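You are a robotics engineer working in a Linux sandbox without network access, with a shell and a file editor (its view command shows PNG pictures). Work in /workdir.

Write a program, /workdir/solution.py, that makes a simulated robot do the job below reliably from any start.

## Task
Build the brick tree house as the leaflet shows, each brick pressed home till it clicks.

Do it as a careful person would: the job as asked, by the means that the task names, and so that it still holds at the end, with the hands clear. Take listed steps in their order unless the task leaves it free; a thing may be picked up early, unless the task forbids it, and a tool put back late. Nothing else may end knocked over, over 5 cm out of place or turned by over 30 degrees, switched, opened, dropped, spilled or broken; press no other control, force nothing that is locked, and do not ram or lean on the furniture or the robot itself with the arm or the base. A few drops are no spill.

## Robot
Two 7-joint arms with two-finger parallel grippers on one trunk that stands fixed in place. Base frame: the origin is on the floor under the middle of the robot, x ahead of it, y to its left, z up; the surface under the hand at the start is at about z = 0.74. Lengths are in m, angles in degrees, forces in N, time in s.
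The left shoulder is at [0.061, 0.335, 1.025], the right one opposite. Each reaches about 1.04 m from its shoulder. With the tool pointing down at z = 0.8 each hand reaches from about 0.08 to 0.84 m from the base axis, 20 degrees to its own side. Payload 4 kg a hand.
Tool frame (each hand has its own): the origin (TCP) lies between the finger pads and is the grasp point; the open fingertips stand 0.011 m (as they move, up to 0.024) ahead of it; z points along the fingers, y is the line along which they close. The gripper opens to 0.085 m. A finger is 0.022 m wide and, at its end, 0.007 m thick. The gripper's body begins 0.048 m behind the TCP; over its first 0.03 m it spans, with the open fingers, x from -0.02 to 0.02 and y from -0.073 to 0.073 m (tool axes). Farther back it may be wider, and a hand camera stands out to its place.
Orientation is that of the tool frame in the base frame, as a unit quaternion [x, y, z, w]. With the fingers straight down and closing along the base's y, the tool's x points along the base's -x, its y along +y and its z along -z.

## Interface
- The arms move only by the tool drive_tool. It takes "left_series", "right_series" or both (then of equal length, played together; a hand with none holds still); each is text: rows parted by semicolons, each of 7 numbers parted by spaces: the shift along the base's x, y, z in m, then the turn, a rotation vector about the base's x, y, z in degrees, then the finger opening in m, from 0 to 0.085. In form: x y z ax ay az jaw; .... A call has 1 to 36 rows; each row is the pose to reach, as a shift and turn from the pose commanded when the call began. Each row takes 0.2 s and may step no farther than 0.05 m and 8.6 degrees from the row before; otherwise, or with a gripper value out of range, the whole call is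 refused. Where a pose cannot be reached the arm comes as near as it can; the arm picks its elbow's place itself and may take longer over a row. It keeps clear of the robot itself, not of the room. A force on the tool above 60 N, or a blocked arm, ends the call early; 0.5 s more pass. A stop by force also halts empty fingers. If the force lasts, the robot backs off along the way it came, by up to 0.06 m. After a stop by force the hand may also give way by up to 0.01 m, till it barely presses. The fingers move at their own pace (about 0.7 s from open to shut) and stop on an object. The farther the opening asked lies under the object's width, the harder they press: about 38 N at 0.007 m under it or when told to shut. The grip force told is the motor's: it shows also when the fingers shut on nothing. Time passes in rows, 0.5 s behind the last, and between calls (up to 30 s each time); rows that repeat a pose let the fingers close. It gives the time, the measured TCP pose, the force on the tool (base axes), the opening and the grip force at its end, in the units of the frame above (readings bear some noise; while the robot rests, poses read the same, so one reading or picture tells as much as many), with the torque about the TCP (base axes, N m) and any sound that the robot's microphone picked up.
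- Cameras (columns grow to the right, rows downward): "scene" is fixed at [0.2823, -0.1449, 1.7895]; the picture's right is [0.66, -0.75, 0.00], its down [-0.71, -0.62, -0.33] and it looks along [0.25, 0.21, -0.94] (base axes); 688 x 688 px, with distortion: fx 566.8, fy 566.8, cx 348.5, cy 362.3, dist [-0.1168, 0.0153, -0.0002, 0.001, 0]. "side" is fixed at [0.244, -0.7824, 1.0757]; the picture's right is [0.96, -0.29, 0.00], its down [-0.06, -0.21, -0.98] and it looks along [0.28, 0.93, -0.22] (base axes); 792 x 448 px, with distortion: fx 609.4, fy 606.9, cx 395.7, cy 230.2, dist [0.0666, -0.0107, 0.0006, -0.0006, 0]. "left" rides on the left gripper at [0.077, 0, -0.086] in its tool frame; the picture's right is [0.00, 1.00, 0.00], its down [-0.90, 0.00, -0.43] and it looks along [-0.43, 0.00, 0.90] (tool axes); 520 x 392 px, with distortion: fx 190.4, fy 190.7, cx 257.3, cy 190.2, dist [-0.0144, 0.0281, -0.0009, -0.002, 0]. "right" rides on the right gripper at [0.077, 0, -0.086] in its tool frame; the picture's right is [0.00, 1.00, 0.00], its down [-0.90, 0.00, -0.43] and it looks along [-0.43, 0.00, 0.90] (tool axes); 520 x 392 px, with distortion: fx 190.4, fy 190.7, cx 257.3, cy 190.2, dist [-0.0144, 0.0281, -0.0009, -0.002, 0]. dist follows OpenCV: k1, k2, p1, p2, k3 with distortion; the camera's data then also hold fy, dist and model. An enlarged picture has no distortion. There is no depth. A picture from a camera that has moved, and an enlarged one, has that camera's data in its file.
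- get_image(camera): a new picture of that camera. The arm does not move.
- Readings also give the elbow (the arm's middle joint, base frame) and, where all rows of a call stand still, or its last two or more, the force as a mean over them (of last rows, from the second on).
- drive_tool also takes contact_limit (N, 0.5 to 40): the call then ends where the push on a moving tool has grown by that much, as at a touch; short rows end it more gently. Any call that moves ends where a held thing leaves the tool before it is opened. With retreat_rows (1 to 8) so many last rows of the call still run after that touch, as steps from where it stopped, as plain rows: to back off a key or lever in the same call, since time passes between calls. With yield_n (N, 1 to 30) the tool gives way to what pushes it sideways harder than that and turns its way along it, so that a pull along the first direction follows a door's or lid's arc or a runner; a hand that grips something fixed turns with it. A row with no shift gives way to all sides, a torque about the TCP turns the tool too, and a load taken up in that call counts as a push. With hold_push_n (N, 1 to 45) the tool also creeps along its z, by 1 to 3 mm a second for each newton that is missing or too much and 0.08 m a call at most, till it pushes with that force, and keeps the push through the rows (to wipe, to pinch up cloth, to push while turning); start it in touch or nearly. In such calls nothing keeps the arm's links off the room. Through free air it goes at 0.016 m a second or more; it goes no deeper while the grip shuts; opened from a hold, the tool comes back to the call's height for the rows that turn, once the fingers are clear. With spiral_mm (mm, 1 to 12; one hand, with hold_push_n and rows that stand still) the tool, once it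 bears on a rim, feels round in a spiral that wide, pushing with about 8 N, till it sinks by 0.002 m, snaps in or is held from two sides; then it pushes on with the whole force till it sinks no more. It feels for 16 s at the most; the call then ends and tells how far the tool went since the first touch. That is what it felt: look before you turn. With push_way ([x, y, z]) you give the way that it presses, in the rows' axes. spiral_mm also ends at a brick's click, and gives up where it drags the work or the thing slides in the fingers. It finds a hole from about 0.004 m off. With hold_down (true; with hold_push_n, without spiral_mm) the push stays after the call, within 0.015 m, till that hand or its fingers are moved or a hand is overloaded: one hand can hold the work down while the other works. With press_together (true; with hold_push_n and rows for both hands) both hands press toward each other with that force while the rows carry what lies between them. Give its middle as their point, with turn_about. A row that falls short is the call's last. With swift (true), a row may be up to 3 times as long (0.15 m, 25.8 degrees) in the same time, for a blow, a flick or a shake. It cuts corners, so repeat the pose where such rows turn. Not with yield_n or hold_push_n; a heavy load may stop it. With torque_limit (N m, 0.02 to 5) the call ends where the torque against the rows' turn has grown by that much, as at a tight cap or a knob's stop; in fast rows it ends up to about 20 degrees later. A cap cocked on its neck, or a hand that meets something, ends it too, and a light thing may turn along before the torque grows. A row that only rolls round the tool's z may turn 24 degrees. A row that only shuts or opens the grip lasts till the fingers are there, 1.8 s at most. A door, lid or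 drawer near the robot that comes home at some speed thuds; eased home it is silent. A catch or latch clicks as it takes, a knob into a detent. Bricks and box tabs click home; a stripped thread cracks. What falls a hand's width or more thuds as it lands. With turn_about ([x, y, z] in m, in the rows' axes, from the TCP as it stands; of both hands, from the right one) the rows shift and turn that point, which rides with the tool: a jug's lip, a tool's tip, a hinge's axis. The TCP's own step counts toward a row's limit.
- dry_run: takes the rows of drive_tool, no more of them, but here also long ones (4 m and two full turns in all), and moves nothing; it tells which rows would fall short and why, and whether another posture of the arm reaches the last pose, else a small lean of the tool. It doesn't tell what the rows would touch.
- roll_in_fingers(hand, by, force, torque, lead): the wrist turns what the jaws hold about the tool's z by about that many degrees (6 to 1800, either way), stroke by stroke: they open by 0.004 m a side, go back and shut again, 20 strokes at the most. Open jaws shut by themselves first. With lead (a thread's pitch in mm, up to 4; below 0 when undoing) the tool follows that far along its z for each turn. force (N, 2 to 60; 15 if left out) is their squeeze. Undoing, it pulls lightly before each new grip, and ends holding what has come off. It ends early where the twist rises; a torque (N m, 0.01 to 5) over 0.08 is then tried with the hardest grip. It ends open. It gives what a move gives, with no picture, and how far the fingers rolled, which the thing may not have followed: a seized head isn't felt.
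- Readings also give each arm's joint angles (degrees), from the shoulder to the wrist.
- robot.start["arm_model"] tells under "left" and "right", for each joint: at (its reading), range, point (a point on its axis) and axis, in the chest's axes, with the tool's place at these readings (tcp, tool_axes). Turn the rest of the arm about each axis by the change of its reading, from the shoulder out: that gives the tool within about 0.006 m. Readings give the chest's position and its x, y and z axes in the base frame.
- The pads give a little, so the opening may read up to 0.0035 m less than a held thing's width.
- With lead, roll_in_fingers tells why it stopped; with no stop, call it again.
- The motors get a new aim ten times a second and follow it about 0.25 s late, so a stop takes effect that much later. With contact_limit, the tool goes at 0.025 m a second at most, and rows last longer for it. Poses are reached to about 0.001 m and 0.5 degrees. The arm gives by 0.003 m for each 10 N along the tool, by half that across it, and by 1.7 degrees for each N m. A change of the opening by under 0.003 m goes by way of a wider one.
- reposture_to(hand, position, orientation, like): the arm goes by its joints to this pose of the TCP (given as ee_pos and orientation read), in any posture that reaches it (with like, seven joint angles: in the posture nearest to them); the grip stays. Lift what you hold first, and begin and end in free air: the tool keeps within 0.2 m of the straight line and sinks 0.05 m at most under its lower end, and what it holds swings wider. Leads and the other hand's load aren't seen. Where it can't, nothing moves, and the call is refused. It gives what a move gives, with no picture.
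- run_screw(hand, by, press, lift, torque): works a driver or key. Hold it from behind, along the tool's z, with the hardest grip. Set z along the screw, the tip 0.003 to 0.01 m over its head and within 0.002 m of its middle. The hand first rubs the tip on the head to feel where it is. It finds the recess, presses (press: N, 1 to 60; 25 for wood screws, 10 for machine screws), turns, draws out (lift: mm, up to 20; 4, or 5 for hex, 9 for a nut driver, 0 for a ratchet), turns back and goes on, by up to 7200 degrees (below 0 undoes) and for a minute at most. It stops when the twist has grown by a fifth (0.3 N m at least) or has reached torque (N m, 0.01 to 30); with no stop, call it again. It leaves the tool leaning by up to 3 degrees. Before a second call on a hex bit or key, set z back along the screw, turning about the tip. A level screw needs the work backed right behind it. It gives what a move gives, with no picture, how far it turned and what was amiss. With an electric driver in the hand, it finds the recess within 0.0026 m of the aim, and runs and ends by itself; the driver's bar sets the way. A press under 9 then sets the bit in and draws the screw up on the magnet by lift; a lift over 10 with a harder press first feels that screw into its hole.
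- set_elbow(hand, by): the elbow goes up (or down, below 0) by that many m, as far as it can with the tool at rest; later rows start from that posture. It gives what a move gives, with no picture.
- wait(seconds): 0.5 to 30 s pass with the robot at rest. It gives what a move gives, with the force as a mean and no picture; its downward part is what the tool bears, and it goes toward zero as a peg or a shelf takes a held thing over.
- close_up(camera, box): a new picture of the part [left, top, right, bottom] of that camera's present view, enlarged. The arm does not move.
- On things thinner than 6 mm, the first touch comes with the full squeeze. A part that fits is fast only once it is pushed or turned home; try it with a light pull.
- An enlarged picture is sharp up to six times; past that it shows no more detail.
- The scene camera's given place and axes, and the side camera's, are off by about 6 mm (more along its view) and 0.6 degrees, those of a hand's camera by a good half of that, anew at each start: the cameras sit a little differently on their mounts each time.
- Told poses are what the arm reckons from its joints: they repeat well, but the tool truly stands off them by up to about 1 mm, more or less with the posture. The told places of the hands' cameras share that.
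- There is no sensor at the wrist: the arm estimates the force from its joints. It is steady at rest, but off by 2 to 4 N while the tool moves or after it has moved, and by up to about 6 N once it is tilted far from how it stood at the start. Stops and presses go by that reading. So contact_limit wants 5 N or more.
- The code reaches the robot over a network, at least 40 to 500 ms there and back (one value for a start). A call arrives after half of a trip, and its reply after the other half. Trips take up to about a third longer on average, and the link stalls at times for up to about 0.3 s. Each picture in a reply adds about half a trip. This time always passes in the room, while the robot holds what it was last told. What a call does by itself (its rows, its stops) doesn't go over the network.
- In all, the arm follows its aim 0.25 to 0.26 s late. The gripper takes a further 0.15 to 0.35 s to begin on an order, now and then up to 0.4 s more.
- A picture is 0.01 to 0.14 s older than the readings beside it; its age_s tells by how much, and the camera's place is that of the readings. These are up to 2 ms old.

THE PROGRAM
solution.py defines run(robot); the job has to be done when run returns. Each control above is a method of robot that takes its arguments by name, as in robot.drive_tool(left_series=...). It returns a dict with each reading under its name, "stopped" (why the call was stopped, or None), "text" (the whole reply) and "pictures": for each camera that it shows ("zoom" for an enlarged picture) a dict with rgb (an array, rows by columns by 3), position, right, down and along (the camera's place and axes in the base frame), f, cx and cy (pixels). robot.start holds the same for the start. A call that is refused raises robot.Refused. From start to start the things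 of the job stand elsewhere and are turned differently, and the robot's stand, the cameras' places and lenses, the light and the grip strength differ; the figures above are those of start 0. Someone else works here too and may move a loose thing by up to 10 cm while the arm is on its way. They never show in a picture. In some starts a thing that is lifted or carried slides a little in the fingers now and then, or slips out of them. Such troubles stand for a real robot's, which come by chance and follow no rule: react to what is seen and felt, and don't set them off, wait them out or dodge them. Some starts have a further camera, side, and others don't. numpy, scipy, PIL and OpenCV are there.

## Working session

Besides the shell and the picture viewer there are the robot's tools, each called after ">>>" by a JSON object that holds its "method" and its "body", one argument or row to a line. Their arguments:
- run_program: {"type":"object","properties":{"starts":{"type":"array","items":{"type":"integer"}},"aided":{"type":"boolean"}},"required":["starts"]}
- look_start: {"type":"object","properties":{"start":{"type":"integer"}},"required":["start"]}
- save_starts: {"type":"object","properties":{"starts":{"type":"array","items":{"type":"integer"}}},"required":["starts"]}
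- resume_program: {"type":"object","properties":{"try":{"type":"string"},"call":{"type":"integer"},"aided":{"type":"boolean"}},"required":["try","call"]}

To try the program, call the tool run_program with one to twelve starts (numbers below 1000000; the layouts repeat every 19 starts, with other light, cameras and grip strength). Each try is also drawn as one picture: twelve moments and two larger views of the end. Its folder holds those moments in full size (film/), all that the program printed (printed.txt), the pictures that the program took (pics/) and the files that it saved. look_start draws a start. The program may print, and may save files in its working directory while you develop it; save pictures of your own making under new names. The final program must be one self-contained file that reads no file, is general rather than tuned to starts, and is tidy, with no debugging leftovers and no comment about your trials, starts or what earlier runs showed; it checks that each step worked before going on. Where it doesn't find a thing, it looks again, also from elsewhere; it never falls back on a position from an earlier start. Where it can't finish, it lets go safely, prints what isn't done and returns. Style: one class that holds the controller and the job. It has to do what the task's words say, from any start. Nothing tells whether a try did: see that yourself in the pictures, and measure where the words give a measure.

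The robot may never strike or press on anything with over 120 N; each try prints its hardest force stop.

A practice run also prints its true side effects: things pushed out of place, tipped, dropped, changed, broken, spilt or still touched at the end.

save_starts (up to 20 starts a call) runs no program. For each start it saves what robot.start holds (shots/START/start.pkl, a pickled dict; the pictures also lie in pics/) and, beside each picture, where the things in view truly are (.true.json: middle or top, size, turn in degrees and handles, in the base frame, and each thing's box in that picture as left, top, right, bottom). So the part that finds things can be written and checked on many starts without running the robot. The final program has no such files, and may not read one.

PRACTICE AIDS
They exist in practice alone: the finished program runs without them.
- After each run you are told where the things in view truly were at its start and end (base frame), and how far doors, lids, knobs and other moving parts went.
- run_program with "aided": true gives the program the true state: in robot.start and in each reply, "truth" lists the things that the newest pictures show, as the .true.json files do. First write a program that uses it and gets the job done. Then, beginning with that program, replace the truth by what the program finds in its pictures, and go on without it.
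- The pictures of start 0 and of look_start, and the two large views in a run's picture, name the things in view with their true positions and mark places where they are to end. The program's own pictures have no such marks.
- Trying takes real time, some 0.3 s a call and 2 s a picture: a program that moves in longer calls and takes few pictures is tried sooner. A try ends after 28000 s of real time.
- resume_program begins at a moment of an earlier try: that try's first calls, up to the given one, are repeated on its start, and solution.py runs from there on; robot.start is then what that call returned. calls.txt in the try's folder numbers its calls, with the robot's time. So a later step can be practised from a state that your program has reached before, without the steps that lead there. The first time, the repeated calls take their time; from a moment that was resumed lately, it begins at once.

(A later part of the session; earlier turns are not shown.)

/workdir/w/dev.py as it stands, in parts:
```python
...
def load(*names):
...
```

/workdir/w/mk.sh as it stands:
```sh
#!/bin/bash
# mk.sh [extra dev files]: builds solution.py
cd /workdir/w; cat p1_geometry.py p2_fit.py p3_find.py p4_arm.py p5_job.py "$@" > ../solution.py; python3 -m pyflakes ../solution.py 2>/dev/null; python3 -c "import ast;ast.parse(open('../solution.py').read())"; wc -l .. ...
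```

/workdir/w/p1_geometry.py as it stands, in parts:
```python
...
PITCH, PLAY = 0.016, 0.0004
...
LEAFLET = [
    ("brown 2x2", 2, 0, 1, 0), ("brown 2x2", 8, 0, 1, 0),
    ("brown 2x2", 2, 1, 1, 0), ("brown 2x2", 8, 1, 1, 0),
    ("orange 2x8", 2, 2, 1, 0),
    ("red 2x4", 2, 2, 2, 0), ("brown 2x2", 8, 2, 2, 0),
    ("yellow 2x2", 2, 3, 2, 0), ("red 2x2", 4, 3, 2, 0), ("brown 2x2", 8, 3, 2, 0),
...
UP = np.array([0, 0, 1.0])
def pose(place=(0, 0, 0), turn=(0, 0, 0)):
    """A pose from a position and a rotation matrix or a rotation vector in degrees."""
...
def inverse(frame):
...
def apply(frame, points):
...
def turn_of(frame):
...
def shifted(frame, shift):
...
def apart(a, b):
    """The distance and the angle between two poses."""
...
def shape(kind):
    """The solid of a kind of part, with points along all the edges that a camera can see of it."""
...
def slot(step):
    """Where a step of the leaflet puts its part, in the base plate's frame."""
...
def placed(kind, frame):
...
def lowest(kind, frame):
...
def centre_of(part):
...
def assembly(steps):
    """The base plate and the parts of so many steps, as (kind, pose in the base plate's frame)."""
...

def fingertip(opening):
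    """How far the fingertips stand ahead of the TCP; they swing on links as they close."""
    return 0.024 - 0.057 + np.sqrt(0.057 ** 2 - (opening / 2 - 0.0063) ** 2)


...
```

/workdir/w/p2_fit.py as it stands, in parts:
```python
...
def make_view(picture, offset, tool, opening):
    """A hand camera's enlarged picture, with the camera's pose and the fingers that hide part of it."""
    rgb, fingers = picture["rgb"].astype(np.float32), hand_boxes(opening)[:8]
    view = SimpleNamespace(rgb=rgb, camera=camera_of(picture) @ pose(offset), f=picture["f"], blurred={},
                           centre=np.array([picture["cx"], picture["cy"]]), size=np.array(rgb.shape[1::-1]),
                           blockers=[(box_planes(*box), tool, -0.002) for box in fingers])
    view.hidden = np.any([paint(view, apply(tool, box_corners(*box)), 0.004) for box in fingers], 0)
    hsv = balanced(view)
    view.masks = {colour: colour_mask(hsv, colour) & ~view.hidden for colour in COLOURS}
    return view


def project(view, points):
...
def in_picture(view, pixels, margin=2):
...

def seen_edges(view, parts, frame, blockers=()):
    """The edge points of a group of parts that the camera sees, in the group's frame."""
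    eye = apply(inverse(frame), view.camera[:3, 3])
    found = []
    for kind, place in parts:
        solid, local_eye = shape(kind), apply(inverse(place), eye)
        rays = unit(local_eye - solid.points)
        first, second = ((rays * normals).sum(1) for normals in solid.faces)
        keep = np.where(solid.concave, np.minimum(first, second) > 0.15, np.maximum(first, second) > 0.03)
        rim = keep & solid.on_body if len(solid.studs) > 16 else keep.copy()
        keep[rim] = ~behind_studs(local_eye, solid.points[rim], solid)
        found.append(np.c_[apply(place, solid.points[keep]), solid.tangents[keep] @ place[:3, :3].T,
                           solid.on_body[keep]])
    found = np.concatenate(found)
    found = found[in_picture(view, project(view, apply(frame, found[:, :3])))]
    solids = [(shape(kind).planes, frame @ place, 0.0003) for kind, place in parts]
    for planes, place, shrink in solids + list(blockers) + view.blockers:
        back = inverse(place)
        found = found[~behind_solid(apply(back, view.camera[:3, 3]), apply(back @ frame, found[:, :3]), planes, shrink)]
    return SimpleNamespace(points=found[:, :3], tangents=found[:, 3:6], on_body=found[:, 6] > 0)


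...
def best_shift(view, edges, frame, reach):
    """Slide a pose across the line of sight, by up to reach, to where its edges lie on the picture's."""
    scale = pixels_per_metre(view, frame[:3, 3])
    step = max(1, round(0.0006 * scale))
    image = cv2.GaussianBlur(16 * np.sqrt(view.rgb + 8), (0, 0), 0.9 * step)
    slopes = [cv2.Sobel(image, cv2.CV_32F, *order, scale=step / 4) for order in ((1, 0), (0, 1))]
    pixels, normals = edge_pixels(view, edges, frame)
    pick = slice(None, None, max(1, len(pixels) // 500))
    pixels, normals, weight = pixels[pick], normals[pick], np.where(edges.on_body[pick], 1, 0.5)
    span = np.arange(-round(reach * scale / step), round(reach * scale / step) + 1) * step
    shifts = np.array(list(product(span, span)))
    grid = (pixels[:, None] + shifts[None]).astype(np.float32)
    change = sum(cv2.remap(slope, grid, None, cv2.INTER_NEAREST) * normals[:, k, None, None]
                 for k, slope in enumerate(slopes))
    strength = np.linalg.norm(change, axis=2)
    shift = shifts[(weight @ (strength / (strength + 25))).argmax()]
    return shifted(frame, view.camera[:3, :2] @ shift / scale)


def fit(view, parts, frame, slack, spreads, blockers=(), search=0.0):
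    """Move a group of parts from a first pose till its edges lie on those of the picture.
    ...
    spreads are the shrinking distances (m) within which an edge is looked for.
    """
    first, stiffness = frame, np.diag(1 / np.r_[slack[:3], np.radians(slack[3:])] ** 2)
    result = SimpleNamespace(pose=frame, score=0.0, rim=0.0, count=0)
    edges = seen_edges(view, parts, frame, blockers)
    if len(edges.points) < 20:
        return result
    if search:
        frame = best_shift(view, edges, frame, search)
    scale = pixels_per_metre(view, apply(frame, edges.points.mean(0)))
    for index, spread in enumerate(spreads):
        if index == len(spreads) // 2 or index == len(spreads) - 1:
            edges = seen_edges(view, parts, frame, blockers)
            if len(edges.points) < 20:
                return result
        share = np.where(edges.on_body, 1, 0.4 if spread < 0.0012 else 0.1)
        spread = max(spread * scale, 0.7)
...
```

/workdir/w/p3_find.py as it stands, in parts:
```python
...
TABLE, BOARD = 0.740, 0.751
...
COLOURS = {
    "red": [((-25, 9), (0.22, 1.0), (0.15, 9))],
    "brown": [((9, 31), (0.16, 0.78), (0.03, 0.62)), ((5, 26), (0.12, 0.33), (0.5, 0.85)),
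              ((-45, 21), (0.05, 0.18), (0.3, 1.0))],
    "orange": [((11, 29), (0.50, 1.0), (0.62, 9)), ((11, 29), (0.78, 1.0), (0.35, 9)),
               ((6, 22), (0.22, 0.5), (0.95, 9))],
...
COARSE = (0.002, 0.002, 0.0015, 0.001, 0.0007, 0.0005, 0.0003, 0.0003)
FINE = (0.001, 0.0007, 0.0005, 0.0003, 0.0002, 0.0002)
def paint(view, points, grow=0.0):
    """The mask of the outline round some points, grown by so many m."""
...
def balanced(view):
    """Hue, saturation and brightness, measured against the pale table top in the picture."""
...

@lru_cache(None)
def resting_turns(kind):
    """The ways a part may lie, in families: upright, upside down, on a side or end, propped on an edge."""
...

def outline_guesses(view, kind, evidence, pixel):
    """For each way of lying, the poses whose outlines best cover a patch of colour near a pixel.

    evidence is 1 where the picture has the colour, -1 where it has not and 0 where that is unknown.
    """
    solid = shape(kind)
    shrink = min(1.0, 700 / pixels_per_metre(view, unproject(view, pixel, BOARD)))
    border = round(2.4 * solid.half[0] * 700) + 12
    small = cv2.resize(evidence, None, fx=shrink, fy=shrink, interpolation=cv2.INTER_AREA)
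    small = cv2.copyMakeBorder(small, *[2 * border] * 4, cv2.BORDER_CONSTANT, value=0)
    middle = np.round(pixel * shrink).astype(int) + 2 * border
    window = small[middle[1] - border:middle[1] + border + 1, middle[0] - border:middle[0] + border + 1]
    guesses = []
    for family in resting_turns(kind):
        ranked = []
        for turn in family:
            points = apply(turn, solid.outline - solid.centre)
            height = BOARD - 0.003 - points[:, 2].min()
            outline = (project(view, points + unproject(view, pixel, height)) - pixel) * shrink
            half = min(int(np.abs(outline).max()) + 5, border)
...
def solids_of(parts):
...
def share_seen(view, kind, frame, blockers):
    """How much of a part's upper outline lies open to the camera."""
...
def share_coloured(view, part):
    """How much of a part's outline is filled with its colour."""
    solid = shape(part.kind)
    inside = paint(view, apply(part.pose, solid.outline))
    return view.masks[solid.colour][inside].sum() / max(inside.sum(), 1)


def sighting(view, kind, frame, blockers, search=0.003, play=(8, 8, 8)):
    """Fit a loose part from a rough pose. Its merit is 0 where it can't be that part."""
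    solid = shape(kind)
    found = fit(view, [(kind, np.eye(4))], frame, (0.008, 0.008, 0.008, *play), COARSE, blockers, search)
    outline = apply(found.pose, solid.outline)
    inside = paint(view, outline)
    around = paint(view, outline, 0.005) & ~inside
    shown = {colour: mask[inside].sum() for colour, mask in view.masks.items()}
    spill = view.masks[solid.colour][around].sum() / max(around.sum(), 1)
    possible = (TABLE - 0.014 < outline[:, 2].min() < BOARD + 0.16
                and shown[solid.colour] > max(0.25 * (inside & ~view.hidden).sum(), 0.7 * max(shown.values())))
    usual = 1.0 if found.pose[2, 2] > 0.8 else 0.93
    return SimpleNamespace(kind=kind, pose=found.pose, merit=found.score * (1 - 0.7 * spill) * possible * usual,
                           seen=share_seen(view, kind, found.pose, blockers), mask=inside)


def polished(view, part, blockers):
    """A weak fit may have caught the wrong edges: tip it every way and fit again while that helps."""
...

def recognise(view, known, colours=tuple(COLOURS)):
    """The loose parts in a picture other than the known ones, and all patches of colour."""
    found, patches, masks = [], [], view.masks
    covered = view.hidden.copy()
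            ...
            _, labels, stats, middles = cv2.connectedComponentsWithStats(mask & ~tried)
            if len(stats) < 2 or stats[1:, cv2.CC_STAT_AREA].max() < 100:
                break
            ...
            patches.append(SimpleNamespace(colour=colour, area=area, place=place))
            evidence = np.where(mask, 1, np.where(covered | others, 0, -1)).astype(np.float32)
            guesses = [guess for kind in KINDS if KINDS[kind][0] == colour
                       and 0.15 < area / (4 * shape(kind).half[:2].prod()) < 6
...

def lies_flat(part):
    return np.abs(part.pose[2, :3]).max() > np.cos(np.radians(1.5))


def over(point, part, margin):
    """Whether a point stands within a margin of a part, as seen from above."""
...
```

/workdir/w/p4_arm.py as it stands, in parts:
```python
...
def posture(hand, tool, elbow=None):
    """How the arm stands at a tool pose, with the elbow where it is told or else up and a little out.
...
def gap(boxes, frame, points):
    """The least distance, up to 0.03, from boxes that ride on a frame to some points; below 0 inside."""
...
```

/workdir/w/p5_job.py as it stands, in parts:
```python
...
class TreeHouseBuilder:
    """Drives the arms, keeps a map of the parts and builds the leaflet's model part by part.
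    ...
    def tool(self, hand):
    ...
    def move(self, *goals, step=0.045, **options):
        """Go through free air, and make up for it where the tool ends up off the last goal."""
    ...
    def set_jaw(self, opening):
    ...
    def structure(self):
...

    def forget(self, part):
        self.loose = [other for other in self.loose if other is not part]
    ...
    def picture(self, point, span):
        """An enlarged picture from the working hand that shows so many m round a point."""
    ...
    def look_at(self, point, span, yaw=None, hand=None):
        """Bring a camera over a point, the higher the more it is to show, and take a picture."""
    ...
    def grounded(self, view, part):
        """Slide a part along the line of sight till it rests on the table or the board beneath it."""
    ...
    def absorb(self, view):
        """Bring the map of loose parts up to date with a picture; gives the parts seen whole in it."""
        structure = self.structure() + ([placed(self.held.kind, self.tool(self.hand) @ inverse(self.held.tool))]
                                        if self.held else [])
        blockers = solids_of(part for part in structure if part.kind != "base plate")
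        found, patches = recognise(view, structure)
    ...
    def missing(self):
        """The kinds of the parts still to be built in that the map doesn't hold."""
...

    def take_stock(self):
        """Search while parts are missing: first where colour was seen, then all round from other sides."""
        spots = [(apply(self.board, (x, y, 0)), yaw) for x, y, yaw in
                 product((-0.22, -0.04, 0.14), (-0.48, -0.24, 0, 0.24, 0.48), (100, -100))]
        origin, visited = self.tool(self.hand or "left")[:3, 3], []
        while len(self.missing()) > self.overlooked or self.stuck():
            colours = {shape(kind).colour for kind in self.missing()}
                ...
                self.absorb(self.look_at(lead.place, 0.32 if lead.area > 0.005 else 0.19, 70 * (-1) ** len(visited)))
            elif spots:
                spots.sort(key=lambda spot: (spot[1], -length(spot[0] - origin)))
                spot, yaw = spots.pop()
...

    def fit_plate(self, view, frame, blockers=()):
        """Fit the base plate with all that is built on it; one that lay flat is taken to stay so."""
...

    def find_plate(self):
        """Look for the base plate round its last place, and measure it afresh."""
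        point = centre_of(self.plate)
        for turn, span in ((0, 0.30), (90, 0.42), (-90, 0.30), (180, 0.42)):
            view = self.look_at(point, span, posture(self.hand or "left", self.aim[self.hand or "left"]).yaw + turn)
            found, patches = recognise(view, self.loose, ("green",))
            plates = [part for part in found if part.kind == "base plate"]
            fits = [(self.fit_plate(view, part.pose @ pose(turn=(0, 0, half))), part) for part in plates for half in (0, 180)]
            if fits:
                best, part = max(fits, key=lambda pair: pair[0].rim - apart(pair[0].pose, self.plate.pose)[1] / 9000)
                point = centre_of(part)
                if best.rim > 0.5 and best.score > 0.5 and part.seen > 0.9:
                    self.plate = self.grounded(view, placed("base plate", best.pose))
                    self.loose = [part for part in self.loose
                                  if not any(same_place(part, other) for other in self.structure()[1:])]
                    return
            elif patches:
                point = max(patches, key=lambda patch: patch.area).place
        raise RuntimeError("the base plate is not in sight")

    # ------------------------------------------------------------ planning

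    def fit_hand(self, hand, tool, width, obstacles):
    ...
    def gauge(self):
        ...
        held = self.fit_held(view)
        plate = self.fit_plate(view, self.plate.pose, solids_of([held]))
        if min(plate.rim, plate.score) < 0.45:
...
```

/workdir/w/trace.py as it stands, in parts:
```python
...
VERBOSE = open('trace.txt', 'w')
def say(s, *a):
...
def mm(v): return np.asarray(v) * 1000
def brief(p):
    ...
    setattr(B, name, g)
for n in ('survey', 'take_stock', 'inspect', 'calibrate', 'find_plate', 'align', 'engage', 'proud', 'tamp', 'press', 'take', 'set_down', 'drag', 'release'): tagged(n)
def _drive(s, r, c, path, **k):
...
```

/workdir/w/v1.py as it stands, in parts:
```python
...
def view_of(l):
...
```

```bash
cd /workdir/w; cat > ed.py <<'E'
def sub(f,a,b):
    s=open(f).read(); assert s.count(a)==1,(f,a[:60],s.count(a)); open(f,'w').write(s.replace(a,b))
def between(f,a,b,new):
    s=open(f).read(); assert s.count(a)==1,(f,a,s.count(a)); i=s.index(a); j=s.index(b,i+len(a)); open(f,'w').write(s[:i]+new+s[j:])
E
python3 - <<'E'
from ed import *
# geometry: studs of the model
between('p1_geometry.py','@lru_cache(None)\ndef studs_under','def fingertip','''def open_studs(steps):
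    """The feet of the studs that are still bare after so many steps, in the base plate's frame."""
    feet = np.concatenate([apply(place, [(*stud, shape(kind).height) for stud in shape(kind).studs])
                           for kind, place in assembly(steps)])
    return feet[~np.any([beneath(step, feet) for step in range(steps)], 0) | np.zeros(len(feet), bool)]


def beneath(step, feet):
    return (np.abs(apply(inverse(slot(step)), feet)) < (*shape(LEAFLET[step][0]).half[:2], 0.001)).all(1)


@lru_cache(None)
def studs_under(step):
    """The feet of the studs that a step's part is pressed onto."""
    feet = open_studs(step)
    return feet[beneath(step, feet)]


''')
sub('p1_geometry.py','''    return feet[~np.any([beneath(step, feet) for step in range(steps)], 0) | np.zeros(len(feet), bool)]
''','''    for step in range(steps):
        feet = feet[~beneath(step, feet)]
    return feet
''')
# fit: cached slopes, value of the best shift
sub('p2_fit.py','f=picture["f"], blurred={},\n                           centre=','f=picture["f"], blurred={}, slopes={},\n                           centre=')
sub('p2_fit.py','''    hsv = balanced(view)
''','''    view.model, hsv = np.zeros_like(view.hidden), balanced(view)
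''')
sub('p2_fit.py','''    """Slide a pose across the line of sight, by up to reach, to where its edges lie on the picture's."""
''','''    """Slide a pose across the line of sight, by up to reach, to where its edges lie on the picture's.

    Gives how strong the picture's edges are there, and the pose.
    """
''')
sub('p2_fit.py','''    image = cv2.GaussianBlur(16 * np.sqrt(view.rgb + 8), (0, 0), 0.9 * step)
    slopes = [cv2.Sobel(image, cv2.CV_32F, *order, scale=step / 4) for order in ((1, 0), (0, 1))]
''','''    if step not in view.slopes:
        image = cv2.GaussianBlur(16 * np.sqrt(view.rgb + 8), (0, 0), 0.9 * step)
        view.slopes[step] = [cv2.Sobel(image, cv2.CV_32F, *order, scale=step / 4) for order in ((1, 0), (0, 1))]
''')
sub('p2_fit.py','enumerate(slopes))','enumerate(view.slopes[step]))')
sub('p2_fit.py','''    shift = shifts[(weight @ (strength / (strength + 25))).argmax()]
    return shifted(frame, view.camera[:3, :2] @ shift / scale)
''','''    values = np.average(strength / (strength + 25), 0, weight)
    return values.max(), shifted(frame, view.camera[:3, :2] @ shifts[values.argmax()] / scale)
''')
sub('p2_fit.py','frame = best_shift(view, edges, frame, search)','frame = best_shift(view, edges, frame, search)[1]')
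# find
sub('p3_find.py','''def outline_guesses(''','''def area_of(view, parts, grow=0.003):
    """The mask of the outlines of some parts."""
    return np.any([np.zeros_like(view.hidden)]
                  + [paint(view, apply(part.pose, shape(part.kind).outline), grow) for part in parts], 0)


def evidence_for(view, colour, covered):
    """1 where a picture has a colour, -1 where it has not and 0 where other things cover it."""
    mask = cv2.morphologyEx((view.masks[colour] & ~covered).astype(np.uint8), cv2.MORPH_OPEN, np.ones((2, 2)))
    mask = cv2.morphologyEx(mask, cv2.MORPH_CLOSE, np.ones((7, 7)))
    others = np.any([mask for name, mask in view.masks.items() if name != colour], 0)
    return np.where(mask, 1, np.where(covered | others, 0, -1)).astype(np.float32)


def outline_guesses(''')
sub('p3_find.py','''    """For each way of lying, the poses whose outlines best cover a patch of colour near a pixel.

    evidence is 1 where the picture has the colour, -1 where it has not and 0 where that is unknown.
    """
''','''    """For each way of lying, the poses whose outlines best cover a patch of colour near a pixel."""
''')
sub('p3_find.py','''    spill = view.masks[solid.colour][around].sum()''','''    spill = view.masks[solid.colour][around & ~view.model].sum()''')
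between('p3_find.py','def recognise(','            if len(stats) < 2','''def recognise(view, known):
    """The loose parts in a picture other than the known ones, and all patches of colour."""
    found, patches = [], []
    covered = view.hidden | area_of(view, [part for part in known if part.kind != "base plate"])
    covered |= area_of(view, known) & view.masks["green"]
    for colour in COLOURS:
        tried = np.zeros_like(covered)
        while True:
            evidence = evidence_for(view, colour, covered)
            _, labels, stats, middles = cv2.connectedComponentsWithStats(((evidence > 0) & ~tried).astype(np.uint8))
''')
sub('p3_find.py','''            evidence = np.where(mask, 1, np.where(covered | others, 0, -1)).astype(np.float32)
''','')
sub('p3_find.py','''def lies_flat(part):''','''def fallen_onto(view, kind, model, studs):
    """The best sighting of a part that lies on the model's studs, where only its edges give it away; or None."""
    solid, blockers, found = shape(kind), solids_of(model), []
    coloured = cv2.blur(view.masks[solid.colour].astype(np.float32), (15, 15)) > 0.4
    for stud in studs:
        pixel = project(view, stud + solid.half[2] * UP)
        if not in_picture(view, pixel, 30) or not coloured[int(pixel[1]), int(pixel[0])]:
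            continue
        for family in resting_turns(kind)[:-1]:
            guesses = []
            for turn in family:
                frame = shifted(turn, stud - apply(turn, solid.centre) * (1, 1, 0) - (lowest(kind, turn) - 0.003) * UP)
                edges = seen_edges(view, [(kind, np.eye(4))], frame, body_only=True)
                guesses += [best_shift(view, edges, frame, 0.009)] if len(edges.points) > 20 else []
            found += sorted(guesses, key=lambda guess: -guess[0])[:2]
    found = [sighting(view, kind, frame, blockers) for _, frame in sorted(found, key=lambda guess: -guess[0])[:120]]
    found = [part for part in found if part.merit > 0.3 and not sunk_into(part, model)]
    return max((polished(view, part, blockers) for part in sorted(found, key=lambda part: -part.merit)[:4]),
               key=lambda part: part.merit * (not sunk_into(part, model)), default=None)


def sunk_into(part, others):
    """Whether a part reaches deep into any of some others, which can't be."""
    core = apply(part.pose, shape(part.kind).centre + 0.6 * (shape(part.kind).body - shape(part.kind).centre))
    return any(gap(shape(other.kind).box[None], other.pose, core) < -0.002 for other in others)


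def lies_flat(part):''')
sub('p2_fit.py','def seen_edges(view, parts, frame, blockers=()):','def seen_edges(view, parts, frame, blockers=(), body_only=False):')
sub('p2_fit.py','''        rim = keep & solid.on_body if''','''        keep &= solid.on_body | (not body_only)
        rim = keep & solid.on_body if''')
# job
sub('p5_job.py','''    def forget(self, part):''','''    def in_hand(self):
        return [placed(self.held.kind, self.tool(self.hand) @ inverse(self.held.tool))] if self.held else []

    def forget(self, part):''')
sub('p5_job.py','''        structure = self.structure() + ([placed(self.held.kind, self.tool(self.hand) @ inverse(self.held.tool))]
                                        if self.held else [])
''','''        structure, view.model = self.structure() + self.in_hand(), area_of(view, self.structure())
''')
between('p5_job.py','    def find_plate(self):','    # ------------------------------------------------------------ planning','''    def find_plate(self):
        """Look for the base plate with what is built on it round its last place, and measure it afresh."""
        point, hand = centre_of(self.plate), self.hand or "left"
        for turn, span in ((0, 0.30), (90, 0.42), (-90, 0.30), (180, 0.42)):
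            view = self.look_at(point, span, posture(hand, self.aim[hand]).yaw + turn)
            things = self.loose + self.in_hand()
            evidence = evidence_for(view, "green", view.hidden | area_of(view, things))
            guesses = [self.plate.pose] + [frame @ pose(turn=(0, 0, half)) for half in (0, 180) for *_, frame in
                                           outline_guesses(view, "base plate", evidence, project(view, point))[:4]]
            rough = max((fit(view, assembly(self.built), frame, (0.008, 0.008, 0.008, 5, 5, 8), COARSE,
                             solids_of(things), search) for frame in guesses for search in (0.003, 0.01)),
                        key=lambda found: found.score - apart(found.pose, self.plate.pose)[1] / 9000)
            best = self.fit_plate(view, rough.pose, solids_of(self.in_hand()))
            plate = placed("base plate", best.pose)
            if min(best.rim, best.score) > 0.48 and share_seen(view, plate.kind, plate.pose, ()) > 0.9:
                self.plate = self.grounded(view, plate)
                self.loose = [part for part in self.loose if not sunk_into(part, self.structure())]
                return
            point = np.r_[plate.pose[:2, 3], BOARD]
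        raise RuntimeError("the base plate is not in sight")

''')
E
cat dev.py; cat t6.py; cat mock.py | head -80
```

```text
import sys,pickle,time,json,glob
sys.path.insert(0,'/workdir/w')
from mont import mont
def load(*names):
    g={}
    exec(compile(''.join(open(f'/workdir/w/{n}.py').read() for n in names),'parts','exec'),g)
    return g
NAMES={'green base plate':'base plate','brown two-by-two brick':'brown 2x2','orange two-by-eight building plate':'orange 2x8','red two-by-four brick':'red 2x4','red two-by-two brick':'red 2x2','yellow two-by-two brick':'yellow 2x2','blue two-by-two sloped brick':'blue slope','green two-by-six brick':'green 2x6','light green two-by-four brick':'light green 2x4','green two-by-two brick':'green 2x2'}
def draw(g,view,items,k=2,img=None):
    import cv2,numpy as np
    im=img if img is not None else cv2.resize(view.rgb.astype(np.uint8)[...,::-1],None,fx=k,fy=k,interpolation=cv2.INTER_CUBIC)
    for parts,T,*rest in items:
        e=g['seen_edges'](view,parts,T,rest[0] if rest else ())
        for p,b in zip(g['project'](view,g['apply'](T,e.points)),e.on_body):
            cv2.circle(im,tuple(np.round(((p+0.5)*k-0.5)*16).astype(int)),10,(255,0,255) if b else (255,255,0),-1,cv2.LINE_AA,4)
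    return im
# replay the survey of logged runs through absorb, list missing and false parts
from v1 import *
g=load('p1_geometry','p2_fit','p3_find','p4_arm','p5_job'); globals().update(g)
class Rob:
    def __init__(s,n): s.start=pickle.load(open(f'/workdir/shots/{n}/start.pkl','rb'))
for d in sys.argv[1:]:
    L=pickle.load(open('../runs/%s/log.pkl'%d,'rb')); b=TreeHouseBuilder(Rob(0)); b.board=L[9]['board']; t=time.time()
    for l in L[:8]: b.absorb(view_of(l))
    cols={shape(k).colour for k in b.missing()}
    print(d,'%.0fs'%(time.time()-t),'missing',b.missing(),'n',len(b.loose),'leads',[(l.colour,(l.place[:2]*1000).round().tolist(),round(l.area*1e4)) for l in b.leads if l.colour in cols and not any(over(l.place,p,0.015) for p in b.loose)])
"""Planner on the true layouts, without physics or pictures."""
from dev import *
import numpy as np
g=load('p1_geometry','p2_fit','p3_find','p4_arm','p5_job'); globals().update(g)
np.set_printoptions(precision=1,suppress=True,linewidth=200)
def truth(s):
    T={}
    for f in glob.glob(f'/workdir/shots/{s}/pics/*.true.json'):
        j=json.load(open(f)); j=j if isinstance(j,list) else j.get('things',j)
        for t in j: T[(t['name'],tuple(t['centre']))]=t
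    P=[]
    for t in T.values():
        k=NAMES[t['name']]; so=shape(k); R=pose(turn=(0,0,t['yaw']))
        if t['tilt']>60: R=pose(turn=(0,0,t['yaw']))@pose(turn=(90,0,0))
        elif t['tilt']: R=pose(turn=(0,t['tilt']*(1 if t['centre'][0]>0.66 else -1),0))@R
        F=shifted(R,np.array(t['centre'])-apply(R,so.box.mean(0))); z=0.751 if t['foot_top_z'][0]>0.746 else 0.740
        P.append(placed(k,shifted(F,(z-lowest(k,F))*UP)))
    return P
class Rob:
    Refused=ValueError
    def __init__(s,n): s.start=pickle.load(open(f'/workdir/shots/{n}/start.pkl','rb'))
class M(TreeHouseBuilder):
    def tool(s,h): return s.aim[h] if hasattr(s,'aim') else super().tool(h)
    def path_to(s,*goals,step=0.045): return path_through(s.hand,[s.aim[s.hand],*goals],step)
    def drive(s,path,**k):
        for p in path:
            if length(wrist_of(p)-shoulder(s.hand))>0.729: s.note.append('FAR%.0f'%(1000*length(wrist_of(p)-shoulder(s.hand)))); break
        s.rows+=len(path)+3; s.aim[s.hand]=path[-1]; s.readings[s.hand+'_grip_width']=s.held.width if s.held else s.jaw[s.hand]
        if k.get('contact_limit')==6: s.aim[s.hand]=shifted(path[-1],0.016*UP); return 'touch'
    def picture(s,*a): return None
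    def arrives(s,goals):
        lo=min(posture(s.hand,p).stoop for p in s.path_to(*goals))
        if lo<0.3: s.note.append('STOOP%.2f'%lo)
        return True
    def inspect(s,p,h,yaw): s.look_at(centre_of(p),0.15,yaw,h); return p
    def find_plate(s):
        s.look_at(centre_of(s.plate),0.3)
        if inside_board(s.board,centre_of(s.plate))>0: s.plate.pose=pose((*s.plate.pose[:2,3],BOARD),(0,0,np.degrees(np.arctan2(s.plate.pose[1,0],s.plate.pose[0,0]))))
    def survey(s): pass
    def set_down(s,put):
        super().set_down(put); p=s.loose[-1]
        if 0.1<p.pose[2,2]<0.9:
            F=pose(p.pose[:3,3],pose(turn=turn_between(p.pose[:3,2],UP))[:3,:3]@p.pose[:3,:3]); F[2,3]=BOARD; p.pose=F; s.note.append('tip')
    def calibrate(s,h): pass
    def take(s,p):
        s.note.append(('' if not p.put else 'mv:')+p.hand[0]+'%.0f'%angle_between((p.part.pose@p.grip.tool)[:3,2],-UP)+('(%s %.1f)'%(p.part.kind,p.cost) if p.cost>5 else '')); super().take(p)
    def drag(s,p,sh): s.note.append('DRAG %s %s'%(p.kind,sh[:2]*1000)); super().drag(p,sh)
    def seat(s):
        seat=s.seat_for(s.hand,s.built,s.held,s.plate.pose); s.travel(shifted(seat.tool,HOVER*UP)); s.aim[s.hand]=seat.tool; s.release(0.046); s.built+=1
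if __name__=='__main__':
  for n in map(int,sys.argv[1:]):
    P=truth(n); m=M(Rob(n)); m.note=[]; m.rows=0; m.plate=[p for p in P if p.kind=='base plate'][0]; m.loose=[p for p in P if p is not m.plate]
    ys=[centre_of(p)[1] for p in P]; by={0:.03,1:.15,2:.16,3:.198,4:.25,5:.25,6:.198,7:.155,8:.144,9:.102,10:.15,11:.055,12:.15,13:.2,14:.146,15:.036,16:.215,17:.028,18:.178}[n]
    m.board=pose((0.661,by,BOARD)); t=time.time(); m.run(); print(n,'%.0fs'%(time.time()-t),'rows',m.rows,' '.join(m.note))
```

```bash
cd /workdir/w; python3 - <<'E'
from ed import *
sub('p3_find.py','''    core = apply(part.pose, shape(part.kind).centre + 0.6 * (shape(part.kind).body - shape(part.kind).centre))
''','''    solid = shape(part.kind)
    core = apply(part.pose, solid.centre + np.concatenate([share * (solid.body - solid.centre) for share in (0.2, 0.6)]))
''')
sub('p5_job.py','''    def take_stock(self):
        """Search while parts are missing: first where colour was seen, then all round from other sides."""
''','''    def search_model(self, side):
        """Look at one side of the model for the missing parts, which may have fallen onto it."""
        studs, across = apply(self.plate.pose, open_studs(self.built)), side * self.plate.pose[:3, 1]
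        point = np.r_[self.plate.pose[:2, 3], (studs[:, 2].max() + BOARD) / 2]
        view = self.look_at(point, 0.199, np.degrees(np.arctan2(across[1], across[0])))
        self.absorb(view)
        for kind in set(self.missing()):
            part = fallen_onto(view, kind, self.structure(), studs)
            if part and part.merit > 0.5:
                self.loose.append(part)

    def take_stock(self):
        """Search while parts are missing: where one was lost or its colour seen, on the model, then all round."""
''')
sub('p5_job.py','''        while len(self.missing()) > self.overlooked''','''        sides = [1, -1] * any(lead.area == np.inf and over(lead.place, self.plate, 0.1) for lead in self.leads)
        while len(self.missing()) > self.overlooked''')
sub('p5_job.py','''            elif spots:
''','''            elif sides:
                self.search_model(sides.pop())
            elif spots:
''')
sub('trace.py',"'find_plate', 'align'","'find_plate', 'search_model', 'align'")
E
cat >> trace.py <<'E'
_fo = fallen_onto
def fallen_onto(*a):
    t = time.process_time(); r = _fo(*a); print('        FALLEN', a[1], brief(r), '%.0fs' % (time.process_time() - t), file=VERBOSE, flush=True); return r
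E
cat > t7.py <<'E'
# find_plate on logged wide pictures with a displaced prior
from v1 import *
g=load('p1_geometry','p2_fit','p3_find','p4_arm','p5_job'); globals().update(g)
np.set_printoptions(precision=1,suppress=True)
class Rob:
    def __init__(s,n): s.start=pickle.load(open(f'/workdir/shots/{n}/start.pkl','rb'))
class Stop(Exception): pass
rng=np.random.default_rng(0)
for d in sys.argv[1:]:
    L=pickle.load(open('../runs/%s/log.pkl'%d,'rb')); idx=[i for i,l in enumerate(L) if l['tag']=='find_plate']
    for i in idx[::max(1,len(idx)//5)]:
        l=L[i]; b=TreeHouseBuilder(Rob(0)); b.board=l['board']; b.built=l['built']; b.hand=l['hand']; b.tool=lambda h:l['tool']
        b.loose=[placed(*x) for x in l['loose']]; b.held=l['held'] and SimpleNamespace(**l['held'])
        a=rng.uniform(0,6.28); b.plate=placed('base plate',shifted(l['plate']@pose(turn=(0,0,rng.uniform(-30,30))),0.09*np.array([np.cos(a),np.sin(a),0])))
        n=[0]
        def look(*a):
            n[0]+=1
            if n[0]>1: raise Stop
            return view_of(l)
        b.look_at=look; fp=b.fit_plate; F=[]; b.fit_plate=lambda *a:(F.append(fp(*a)),F[-1])[1]; t=time.time()
        try: b.find_plate(); r='ok'
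        except Stop: r='AGAIN'
        e=F[-1].pose@inverse(l['plate'])
        print(d,i,'built',b.built,'held',bool(b.held),r,'%.2f %.2f'%(F[-1].score,F[-1].rim),(F[-1].pose-l['plate'])[:3,3]*1000,turn_of(e),'%.0fs'%(time.time()-t))
E
python3 t7.py 019_start34 019_start35 019_start22 > a.txt & python3 t7.py 019_start23 019_start33 019_start26 019_start36 019_start30 > b.txt; wait; cat a.txt b.txt
```

```text
019_start34 39 built 0 held False ok 0.67 0.77 [-3.7 -5.2  1.1] [ 0.  -0.6  0.5] 2s
019_start34 68 built 5 held True ok 0.64 0.77 [ 0.1  0.  -0.5] [ 0.1  0.1 -0.1] 2s
019_start34 75 built 5 held True AGAIN 0.51 0.56 [ 27.4 -30.   -0.9] [-0.2 -0.4 -0.2] 2s
019_start34 82 built 5 held True ok 0.64 0.74 [ 0.8 -8.7  1.3] [-0.4  0.   0.2] 2s
019_start34 89 built 5 held True ok 0.55 0.64 [ 1.2 -8.   0.9] [-0.4  0.1  0. ] 2s
019_start34 98 built 5 held True AGAIN 0.46 0.50 [ 22.5 -32.1   1.1] [-0.3  0.1  0.1] 2s
019_start35 39 built 0 held False AGAIN 0.46 0.52 [  2.5 -18.1   1.5] [ 0.  -0.5 -0. ] 1s
019_start35 41 built 0 held False ok 0.63 0.76 [ 2.2 -1.5  0.3] [   0.3   -0.9 -179.8] 2s
019_start35 57 built 0 held False AGAIN 0.47 0.53 [  0.7 -19.4   0.3] [ 0.2 -0.7 -0.1] 2s
019_start35 59 built 0 held False ok 0.63 0.77 [-0.4 -1.4 -0.9] [-0.5  0.   0.2] 2s
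019_start35 75 built 0 held False ok 0.62 0.76 [ 2.4 -1.8  0.2] [  -0.4   -1.7 -179.9] 2s
019_start35 77 built 0 held False AGAIN 0.42 0.46 [  1.6 -18.1  -2.5] [-0.5  4.8  0.2] 2s
019_start22 53 built 0 held False ok 0.65 0.78 [ 4.1 -4.3 -9.1] [-1.5  0.2  0.4] 2s
019_start22 83 built 5 held False ok 0.58 0.63 [-2.7 -7.  -0.1] [-0.1  0.1  0.2] 2s
019_start22 105 built 7 held False ok 0.53 0.61 [-2.5 11.2 -0.5] [ -0.7   0.1 179.7] 2s
019_start22 110 built 7 held False ok 0.54 0.56 [-10.3   2.2  -0.1] [ 0.6 -0.1 -1.9] 2s
019_start22 115 built 7 held False ok 0.53 0.61 [-5.6 -3.5 -0.1] [ 0.2  0.  -2.6] 2s
019_start22 120 built 7 held False ok 0.51 0.54 [-10.7  -0.3   0.1] [ 0.6 -0.1 -3.3] 2s
019_start23 25 built 0 held False ok 0.78 0.87 [ 3.3 -2.7 -2.7] [ 1.  -0.7  0.4] 2s
019_start23 70 built 8 held False ok 0.53 0.57 [ 4.5 -3.4  0.8] [ 1.   0.4 -0.1] 2s
019_start23 74 built 8 held False ok 0.52 0.57 [ 3.7 -3.6  0.7] [ 1.   0.3 -0.1] 2s
019_start23 78 built 8 held False ok 0.54 0.60 [ 4.3 -3.6  0.8] [ 0.9  0.4 -0.1] 2s
019_start23 82 built 8 held False ok 0.53 0.59 [ 1.5 -5.4  0.7] [1.1 0.1 0.6] 2s
019_start23 86 built 8 held False ok 0.53 0.62 [ 0.2 -6.2 -0.3] [   1.7   -1.1 -179.2] 2s
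019_start33 26 built 0 held False ok 0.64 0.74 [ 3.2 -2.5 -3.7] [-0.1 -0.6 -0. ] 2s
019_start33 51 built 4 held False ok 0.55 0.63 [0.1 0.2 0.5] [ 0.2 -0.2 -0. ] 2s
019_start33 58 built 4 held False ok 0.51 0.60 [-7.7  0.2  0.2] [-0.4  0.4  0.1] 2s
019_start33 72 built 5 held False ok 0.63 0.77 [ 1.9 -2.7  0.9] [-0.3 -0.5 -1.5] 2s
019_start33 79 built 5 held False ok 0.54 0.59 [-4.6 -7.4  0.7] [-0.4  0.2 -3. ] 2s
019_start33 86 built 5 held False ok 0.56 0.68 [-1.6 -3.   1.3] [-0.   0.2 -3.3] 2s
019_start26 28 built 0 held False ok 0.49 0.53 [ 6.9 -9.6  2.6] [-0.3  0.1 -0.1] 2s
019_start26 31 built 0 held True AGAIN 0.31 0.34 [-12.2  -1.5  -1.7] [ 1.8 -4.6 -2.4] 2s
019_start26 59 built 5 held True AGAIN 0.44 0.48 [ 6.1 33.8  0.2] [-2.5 -0.6 -0.3] 2s
019_start26 60 built 5 held True ok 0.61 0.70 [ 0.5  5.2 -0.7] [0.6 0.4 0.1] 2s
019_start26 65 built 5 held True ok 0.53 0.55 [ 13.4 -28.6   0.7] [ 0.5 -0.4  0. ] 2s
019_start26 66 built 5 held True ok 0.60 0.69 [-0.1  5.7 -0.6] [0.4 0.4 0.1] 2s
019_start36 25 built 0 held False AGAIN 0.46 0.43 [48.5 17.3  0.2] [0.6 0.2 0.1] 2s
019_start36 26 built 0 held False AGAIN 0.48 0.47 [14.8  1.4 -2.1] [ 0.1 -0.4 -0.4] 2s
019_start30 39 built 0 held False AGAIN 0.45 0.42 [16.9 -5.6 -1.9] [-0.8 -0.7 -0.5] 2s
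019_start30 42 built 0 held False ok 0.48 0.51 [13.  -5.2 -1.3] [-2.7  0.7 -0.2] 2s
```

```bash
cd /workdir/w; python3 - <<'E'
from ed import *
between('p5_job.py','    def fit_plate(self, view','    # ------------------------------------------------------------ planning','''    def fit_plate(self, view, frame, things=(), tilt=0.3):
        """Fit the base plate with all that is built on it. Its studs also match a row off, so try the next rows."""
        def best_of(starts):
            return max((fit(view, assembly(self.built), start, (0.004, 0.004, 0.003, tilt, tilt, 3), COARSE + FINE[-2:],
                            solids_of([*things, *self.loose]), search) for start, search in starts),
                       key=lambda found: found.score)

        best = best_of([(frame, 0.0), (frame, 0.006)])
        while best.rim < 0.7:
            hopped = best_of([(best.pose @ pose(PITCH * np.array([x, y, 0])), 0.004)
                              for x, y in ((1, 0), (-1, 0), (0, 1), (0, -1))])
            if hopped.score < best.score + 0.02:
                break
            best = hopped
        return best

    def find_plate(self):
        """Look for the base plate round its last place, and measure it afresh."""
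        point, hand = centre_of(self.plate), self.hand or "left"
        for turn, span in ((0, 0.30), (90, 0.42), (-90, 0.30), (180, 0.42)):
            view = self.look_at(point, span, posture(hand, self.aim[hand]).yaw + turn)
            evidence = evidence_for(view, "green", view.hidden | area_of(view, self.loose + self.in_hand()))
            for _ in range(3):
                guesses = [frame for *_, frame in outline_guesses(view, "base plate", evidence, project(view, point))]
                point = apply(guesses[0], shape("base plate").centre)
            starts = [self.plate.pose] + [frame @ pose(turn=(0, 0, half)) for frame in guesses[:3] for half in (0, 180)]
            best = max((self.fit_plate(view, frame, self.in_hand(), 3) for frame in starts),
                       key=lambda found: found.score - apart(found.pose, self.plate.pose)[1] / 9000)
            if best.rim > 0.55 and best.score > 0.48 and share_seen(view, "base plate", best.pose, ()) > 0.9:
                self.plate = self.grounded(view, placed("base plate", best.pose))
                self.loose = [part for part in self.loose if not sunk_into(part, self.structure())]
                return
        raise RuntimeError("the base plate is not in sight")

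''')
sub('p5_job.py','self.fit_plate(view, self.plate.pose, solids_of([held]))','self.fit_plate(view, self.plate.pose, [held])')
sub('p3_find.py','''    middle = np.round(pixel * shrink).astype(int) + 2 * border
''','''    middle = np.round(pixel.clip(0, view.size - 1) * shrink).astype(int) + 2 * border
''')
sub('t7.py',"e=F[-1].pose@","F.sort(key=lambda f:f.score - apart(f.pose, P0)[1] / 9000); e=F[-1].pose@")
sub('t7.py',"        n=[0]","        n=[0]; P0=b.plate.pose")
E
python3 t7.py 019_start34 019_start35 019_start22 > a.txt & python3 t7.py 019_start23 019_start33 019_start26 019_start36 019_start30 > b.txt; wait; cat a.txt b.txt
```

```text
019_start34 39 built 0 held False ok 0.67 0.77 [-3.8 -5.2  1.1] [-0.1 -0.5  0.5] 2s
019_start34 68 built 5 held True ok 0.64 0.77 [ 0.1  0.1 -0.6] [ 0.2  0.1 -0.1] 3s
019_start34 75 built 5 held True ok 0.68 0.78 [ 5.8 -6.5 -1.2] [-0.3 -0.5 -0.2] 2s
019_start34 82 built 5 held True ok 0.64 0.74 [ 0.8 -8.7  1.3] [-0.4  0.   0.2] 3s
019_start34 89 built 5 held True ok 0.55 0.64 [ 1.1 -8.   0.6] [-0.4  0.1  0. ] 4s
019_start34 98 built 5 held True ok 0.65 0.75 [ 0.7 -8.6  1. ] [-0.3  0.1  0.2] 3s
019_start35 39 built 0 held False ok 0.66 0.80 [ 2.4 -2.   1.1] [0.1 0.2 0. ] 2s
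019_start35 41 built 0 held False ok 0.63 0.76 [ 2.2 -1.5  0.3] [-0.5 -0.   0.2] 2s
019_start35 57 built 0 held False ok 0.67 0.81 [ 0.6 -3.3 -0.1] [ 0.1  0.2 -0. ] 2s
019_start35 59 built 0 held False ok 0.63 0.77 [-0.5 -1.4 -1. ] [-0.4  0.1  0.2] 2s
019_start35 75 built 0 held False ok 0.67 0.81 [ 2.5 -2.1  0.9] [0.1 0.2 0. ] 2s
019_start35 77 built 0 held False ok 0.63 0.77 [ 1.8 -1.4  0.2] [-0.4  0.1  0.2] 2s
019_start22 53 built 0 held False ok 0.69 0.80 [ 4.5 -5.  -8.1] [ 0.5  0.5 -0.1] 2s
019_start22 83 built 5 held False ok 0.58 0.63 [-2.7 -7.  -0.1] [-0.1  0.1  0.2] 5s
019_start22 105 built 7 held False ok 0.58 0.68 [-2.5 11.2 -0.2] [ 0.5 -0.6 -0.3] 4s
019_start22 110 built 7 held False ok 0.54 0.56 [-10.3   2.2  -0. ] [ 0.6 -0.1 -1.9] 6s
019_start22 115 built 7 held False ok 0.53 0.61 [-5.5 -3.4  0.2] [ 0.2  0.  -2.6] 5s
019_start22 120 built 7 held False AGAIN 0.51 0.54 [-10.7  -0.3   0.1] [ 0.6 -0.1 -3.3] 5s
019_start23 25 built 0 held False ok 0.78 0.87 [ 3.3 -2.7 -2.8] [ 1.  -0.7  0.4] 3s
019_start23 70 built 8 held False ok 0.53 0.57 [ 4.5 -3.4  0.8] [ 1.   0.4 -0.1] 5s
019_start23 74 built 8 held False ok 0.53 0.57 [ 3.7 -3.6  0.7] [ 1.   0.3 -0.1] 4s
019_start23 78 built 8 held False ok 0.54 0.60 [ 4.3 -3.6  0.8] [ 0.9  0.4 -0.1] 5s
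019_start23 82 built 8 held False ok 0.53 0.59 [ 1.5 -5.4  0.7] [1.1 0.1 0.6] 6s
019_start23 86 built 8 held False ok 0.62 0.73 [ 0.2 -6.1  1.4] [1.  0.4 0.7] 3s
019_start33 26 built 0 held False ok 0.64 0.74 [ 3.2 -2.5 -3.7] [-0.1 -0.6 -0. ] 2s
019_start33 51 built 4 held False ok 0.55 0.63 [0.1 0.2 0.5] [ 0.2 -0.2 -0. ] 4s
019_start33 58 built 4 held False ok 0.51 0.60 [-7.7  0.2  0.2] [-0.4  0.4  0.1] 5s
019_start33 72 built 5 held False ok 0.63 0.77 [ 1.9 -2.7  0.9] [-0.3 -0.5 -1.5] 3s
019_start33 79 built 5 held False ok 0.54 0.59 [-4.6 -7.4  0.7] [-0.4  0.2 -3. ] 5s
019_start33 86 built 5 held False ok 0.56 0.68 [-1.6 -3.1  1.3] [-0.   0.1 -3.3] 5s
019_start26 28 built 0 held False ok 0.76 0.90 [4.8 6.4 3.2] [ 0.3 -0.   0. ] 2s
019_start26 31 built 0 held True ok 0.72 0.84 [-10.3  -1.9   2.5] [-0.9  0.5 -0. ] 2s
019_start26 59 built 5 held True ok 0.68 0.77 [9.7 2.9 0.5] [ 0.7 -0.3  0. ] 3s
019_start26 60 built 5 held True ok 0.61 0.70 [ 0.5  5.2 -0.8] [0.6 0.4 0.1] 4s
019_start26 65 built 5 held True ok 0.70 0.80 [9.7 3.2 0.8] [ 0.6 -0.4  0. ] 2s
019_start26 66 built 5 held True ok 0.60 0.69 [-0.1  5.7 -0.7] [0.4 0.4 0.1] 4s
019_start36 25 built 0 held False ok 0.73 0.78 [ 2.2  5.3 -0.3] [ 0.6 -0.1  0.2] 2s
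019_start36 26 built 0 held False ok 0.72 0.80 [-0.8 -2.5 -2.3] [ 0.  -0.1 -0.4] 2s
019_start30 39 built 0 held False ok 0.74 0.84 [ 1.4 -0.2  0.1] [ 0.4  0.2 -0.5] 2s
019_start30 42 built 0 held False ok 0.73 0.82 [-2.5  0.1  0. ] [-0.1 -0.2 -0. ] 2s
```

```bash
cd /workdir/w; python3 - <<'E'
from ed import *
sub('p5_job.py','if best.rim > 0.55 and best.score > 0.48 and share_seen','if min(best.rim, best.score) > 0.45 and share_seen')
E
cat > e_drop.py <<'E'

# ======== experiment: let each part fall once over the model
RNG = np.random.default_rng(int(abs(time.time()) % 1e6)); DROPPED = set(); _al = B.align
def _align(s):
    seat = _al(s)
    if s.built not in DROPPED and s.built in (1, 3, 5, 6, 7, 9, 10, 11, 12, 13, 14):
        DROPPED.add(s.built); off = RNG.uniform(-1, 1, 2) * (0.012 if RNG.random() < 0.6 else 0.035)
        s.move(shifted(s.aim[s.hand], (0, 0, 0.02 if np.abs(off).max() > 0.012 else 0)))
        s.move(shifted(s.aim[s.hand], (*off, 0)))
        say(s, '!! DROP', s.held.kind, mm(off)); s.set_jaw(s.held.width + 0.016)
    return seat
B.align = _align
MAX_TROUBLES = 6
E
./mk.sh trace.py e_drop.py; python3 mock.py 0 3 10
```

```text
1808 ../solution.py
The tree house is built: every part clicked home and was seen in its place.
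0 4s rows 1103 l0 l0 l0 r0 l0 r15 l7 l0 l0 l15 l0 l22 l7 r0 r0
The tree house is built: every part clicked home and was seen in its place.
3 6s rows 1146 l0 l0 l7 l8 l15 l15 l15 l0 l14 mv:l0(brown 2x2 20.7) mv:l45(brown 2x2 6.7) l0 l7 l0 l0 l0 l7
The tree house is built: every part clicked home and was seen in its place.
10 4s rows 1277 DRAG base plate [50. -5.] l0 l0 l0 l0 r8 l0 l0 l0 r7 r15 l0 l7 DRAG green 2x6 [-118.  131.] l0 r8 l8
```

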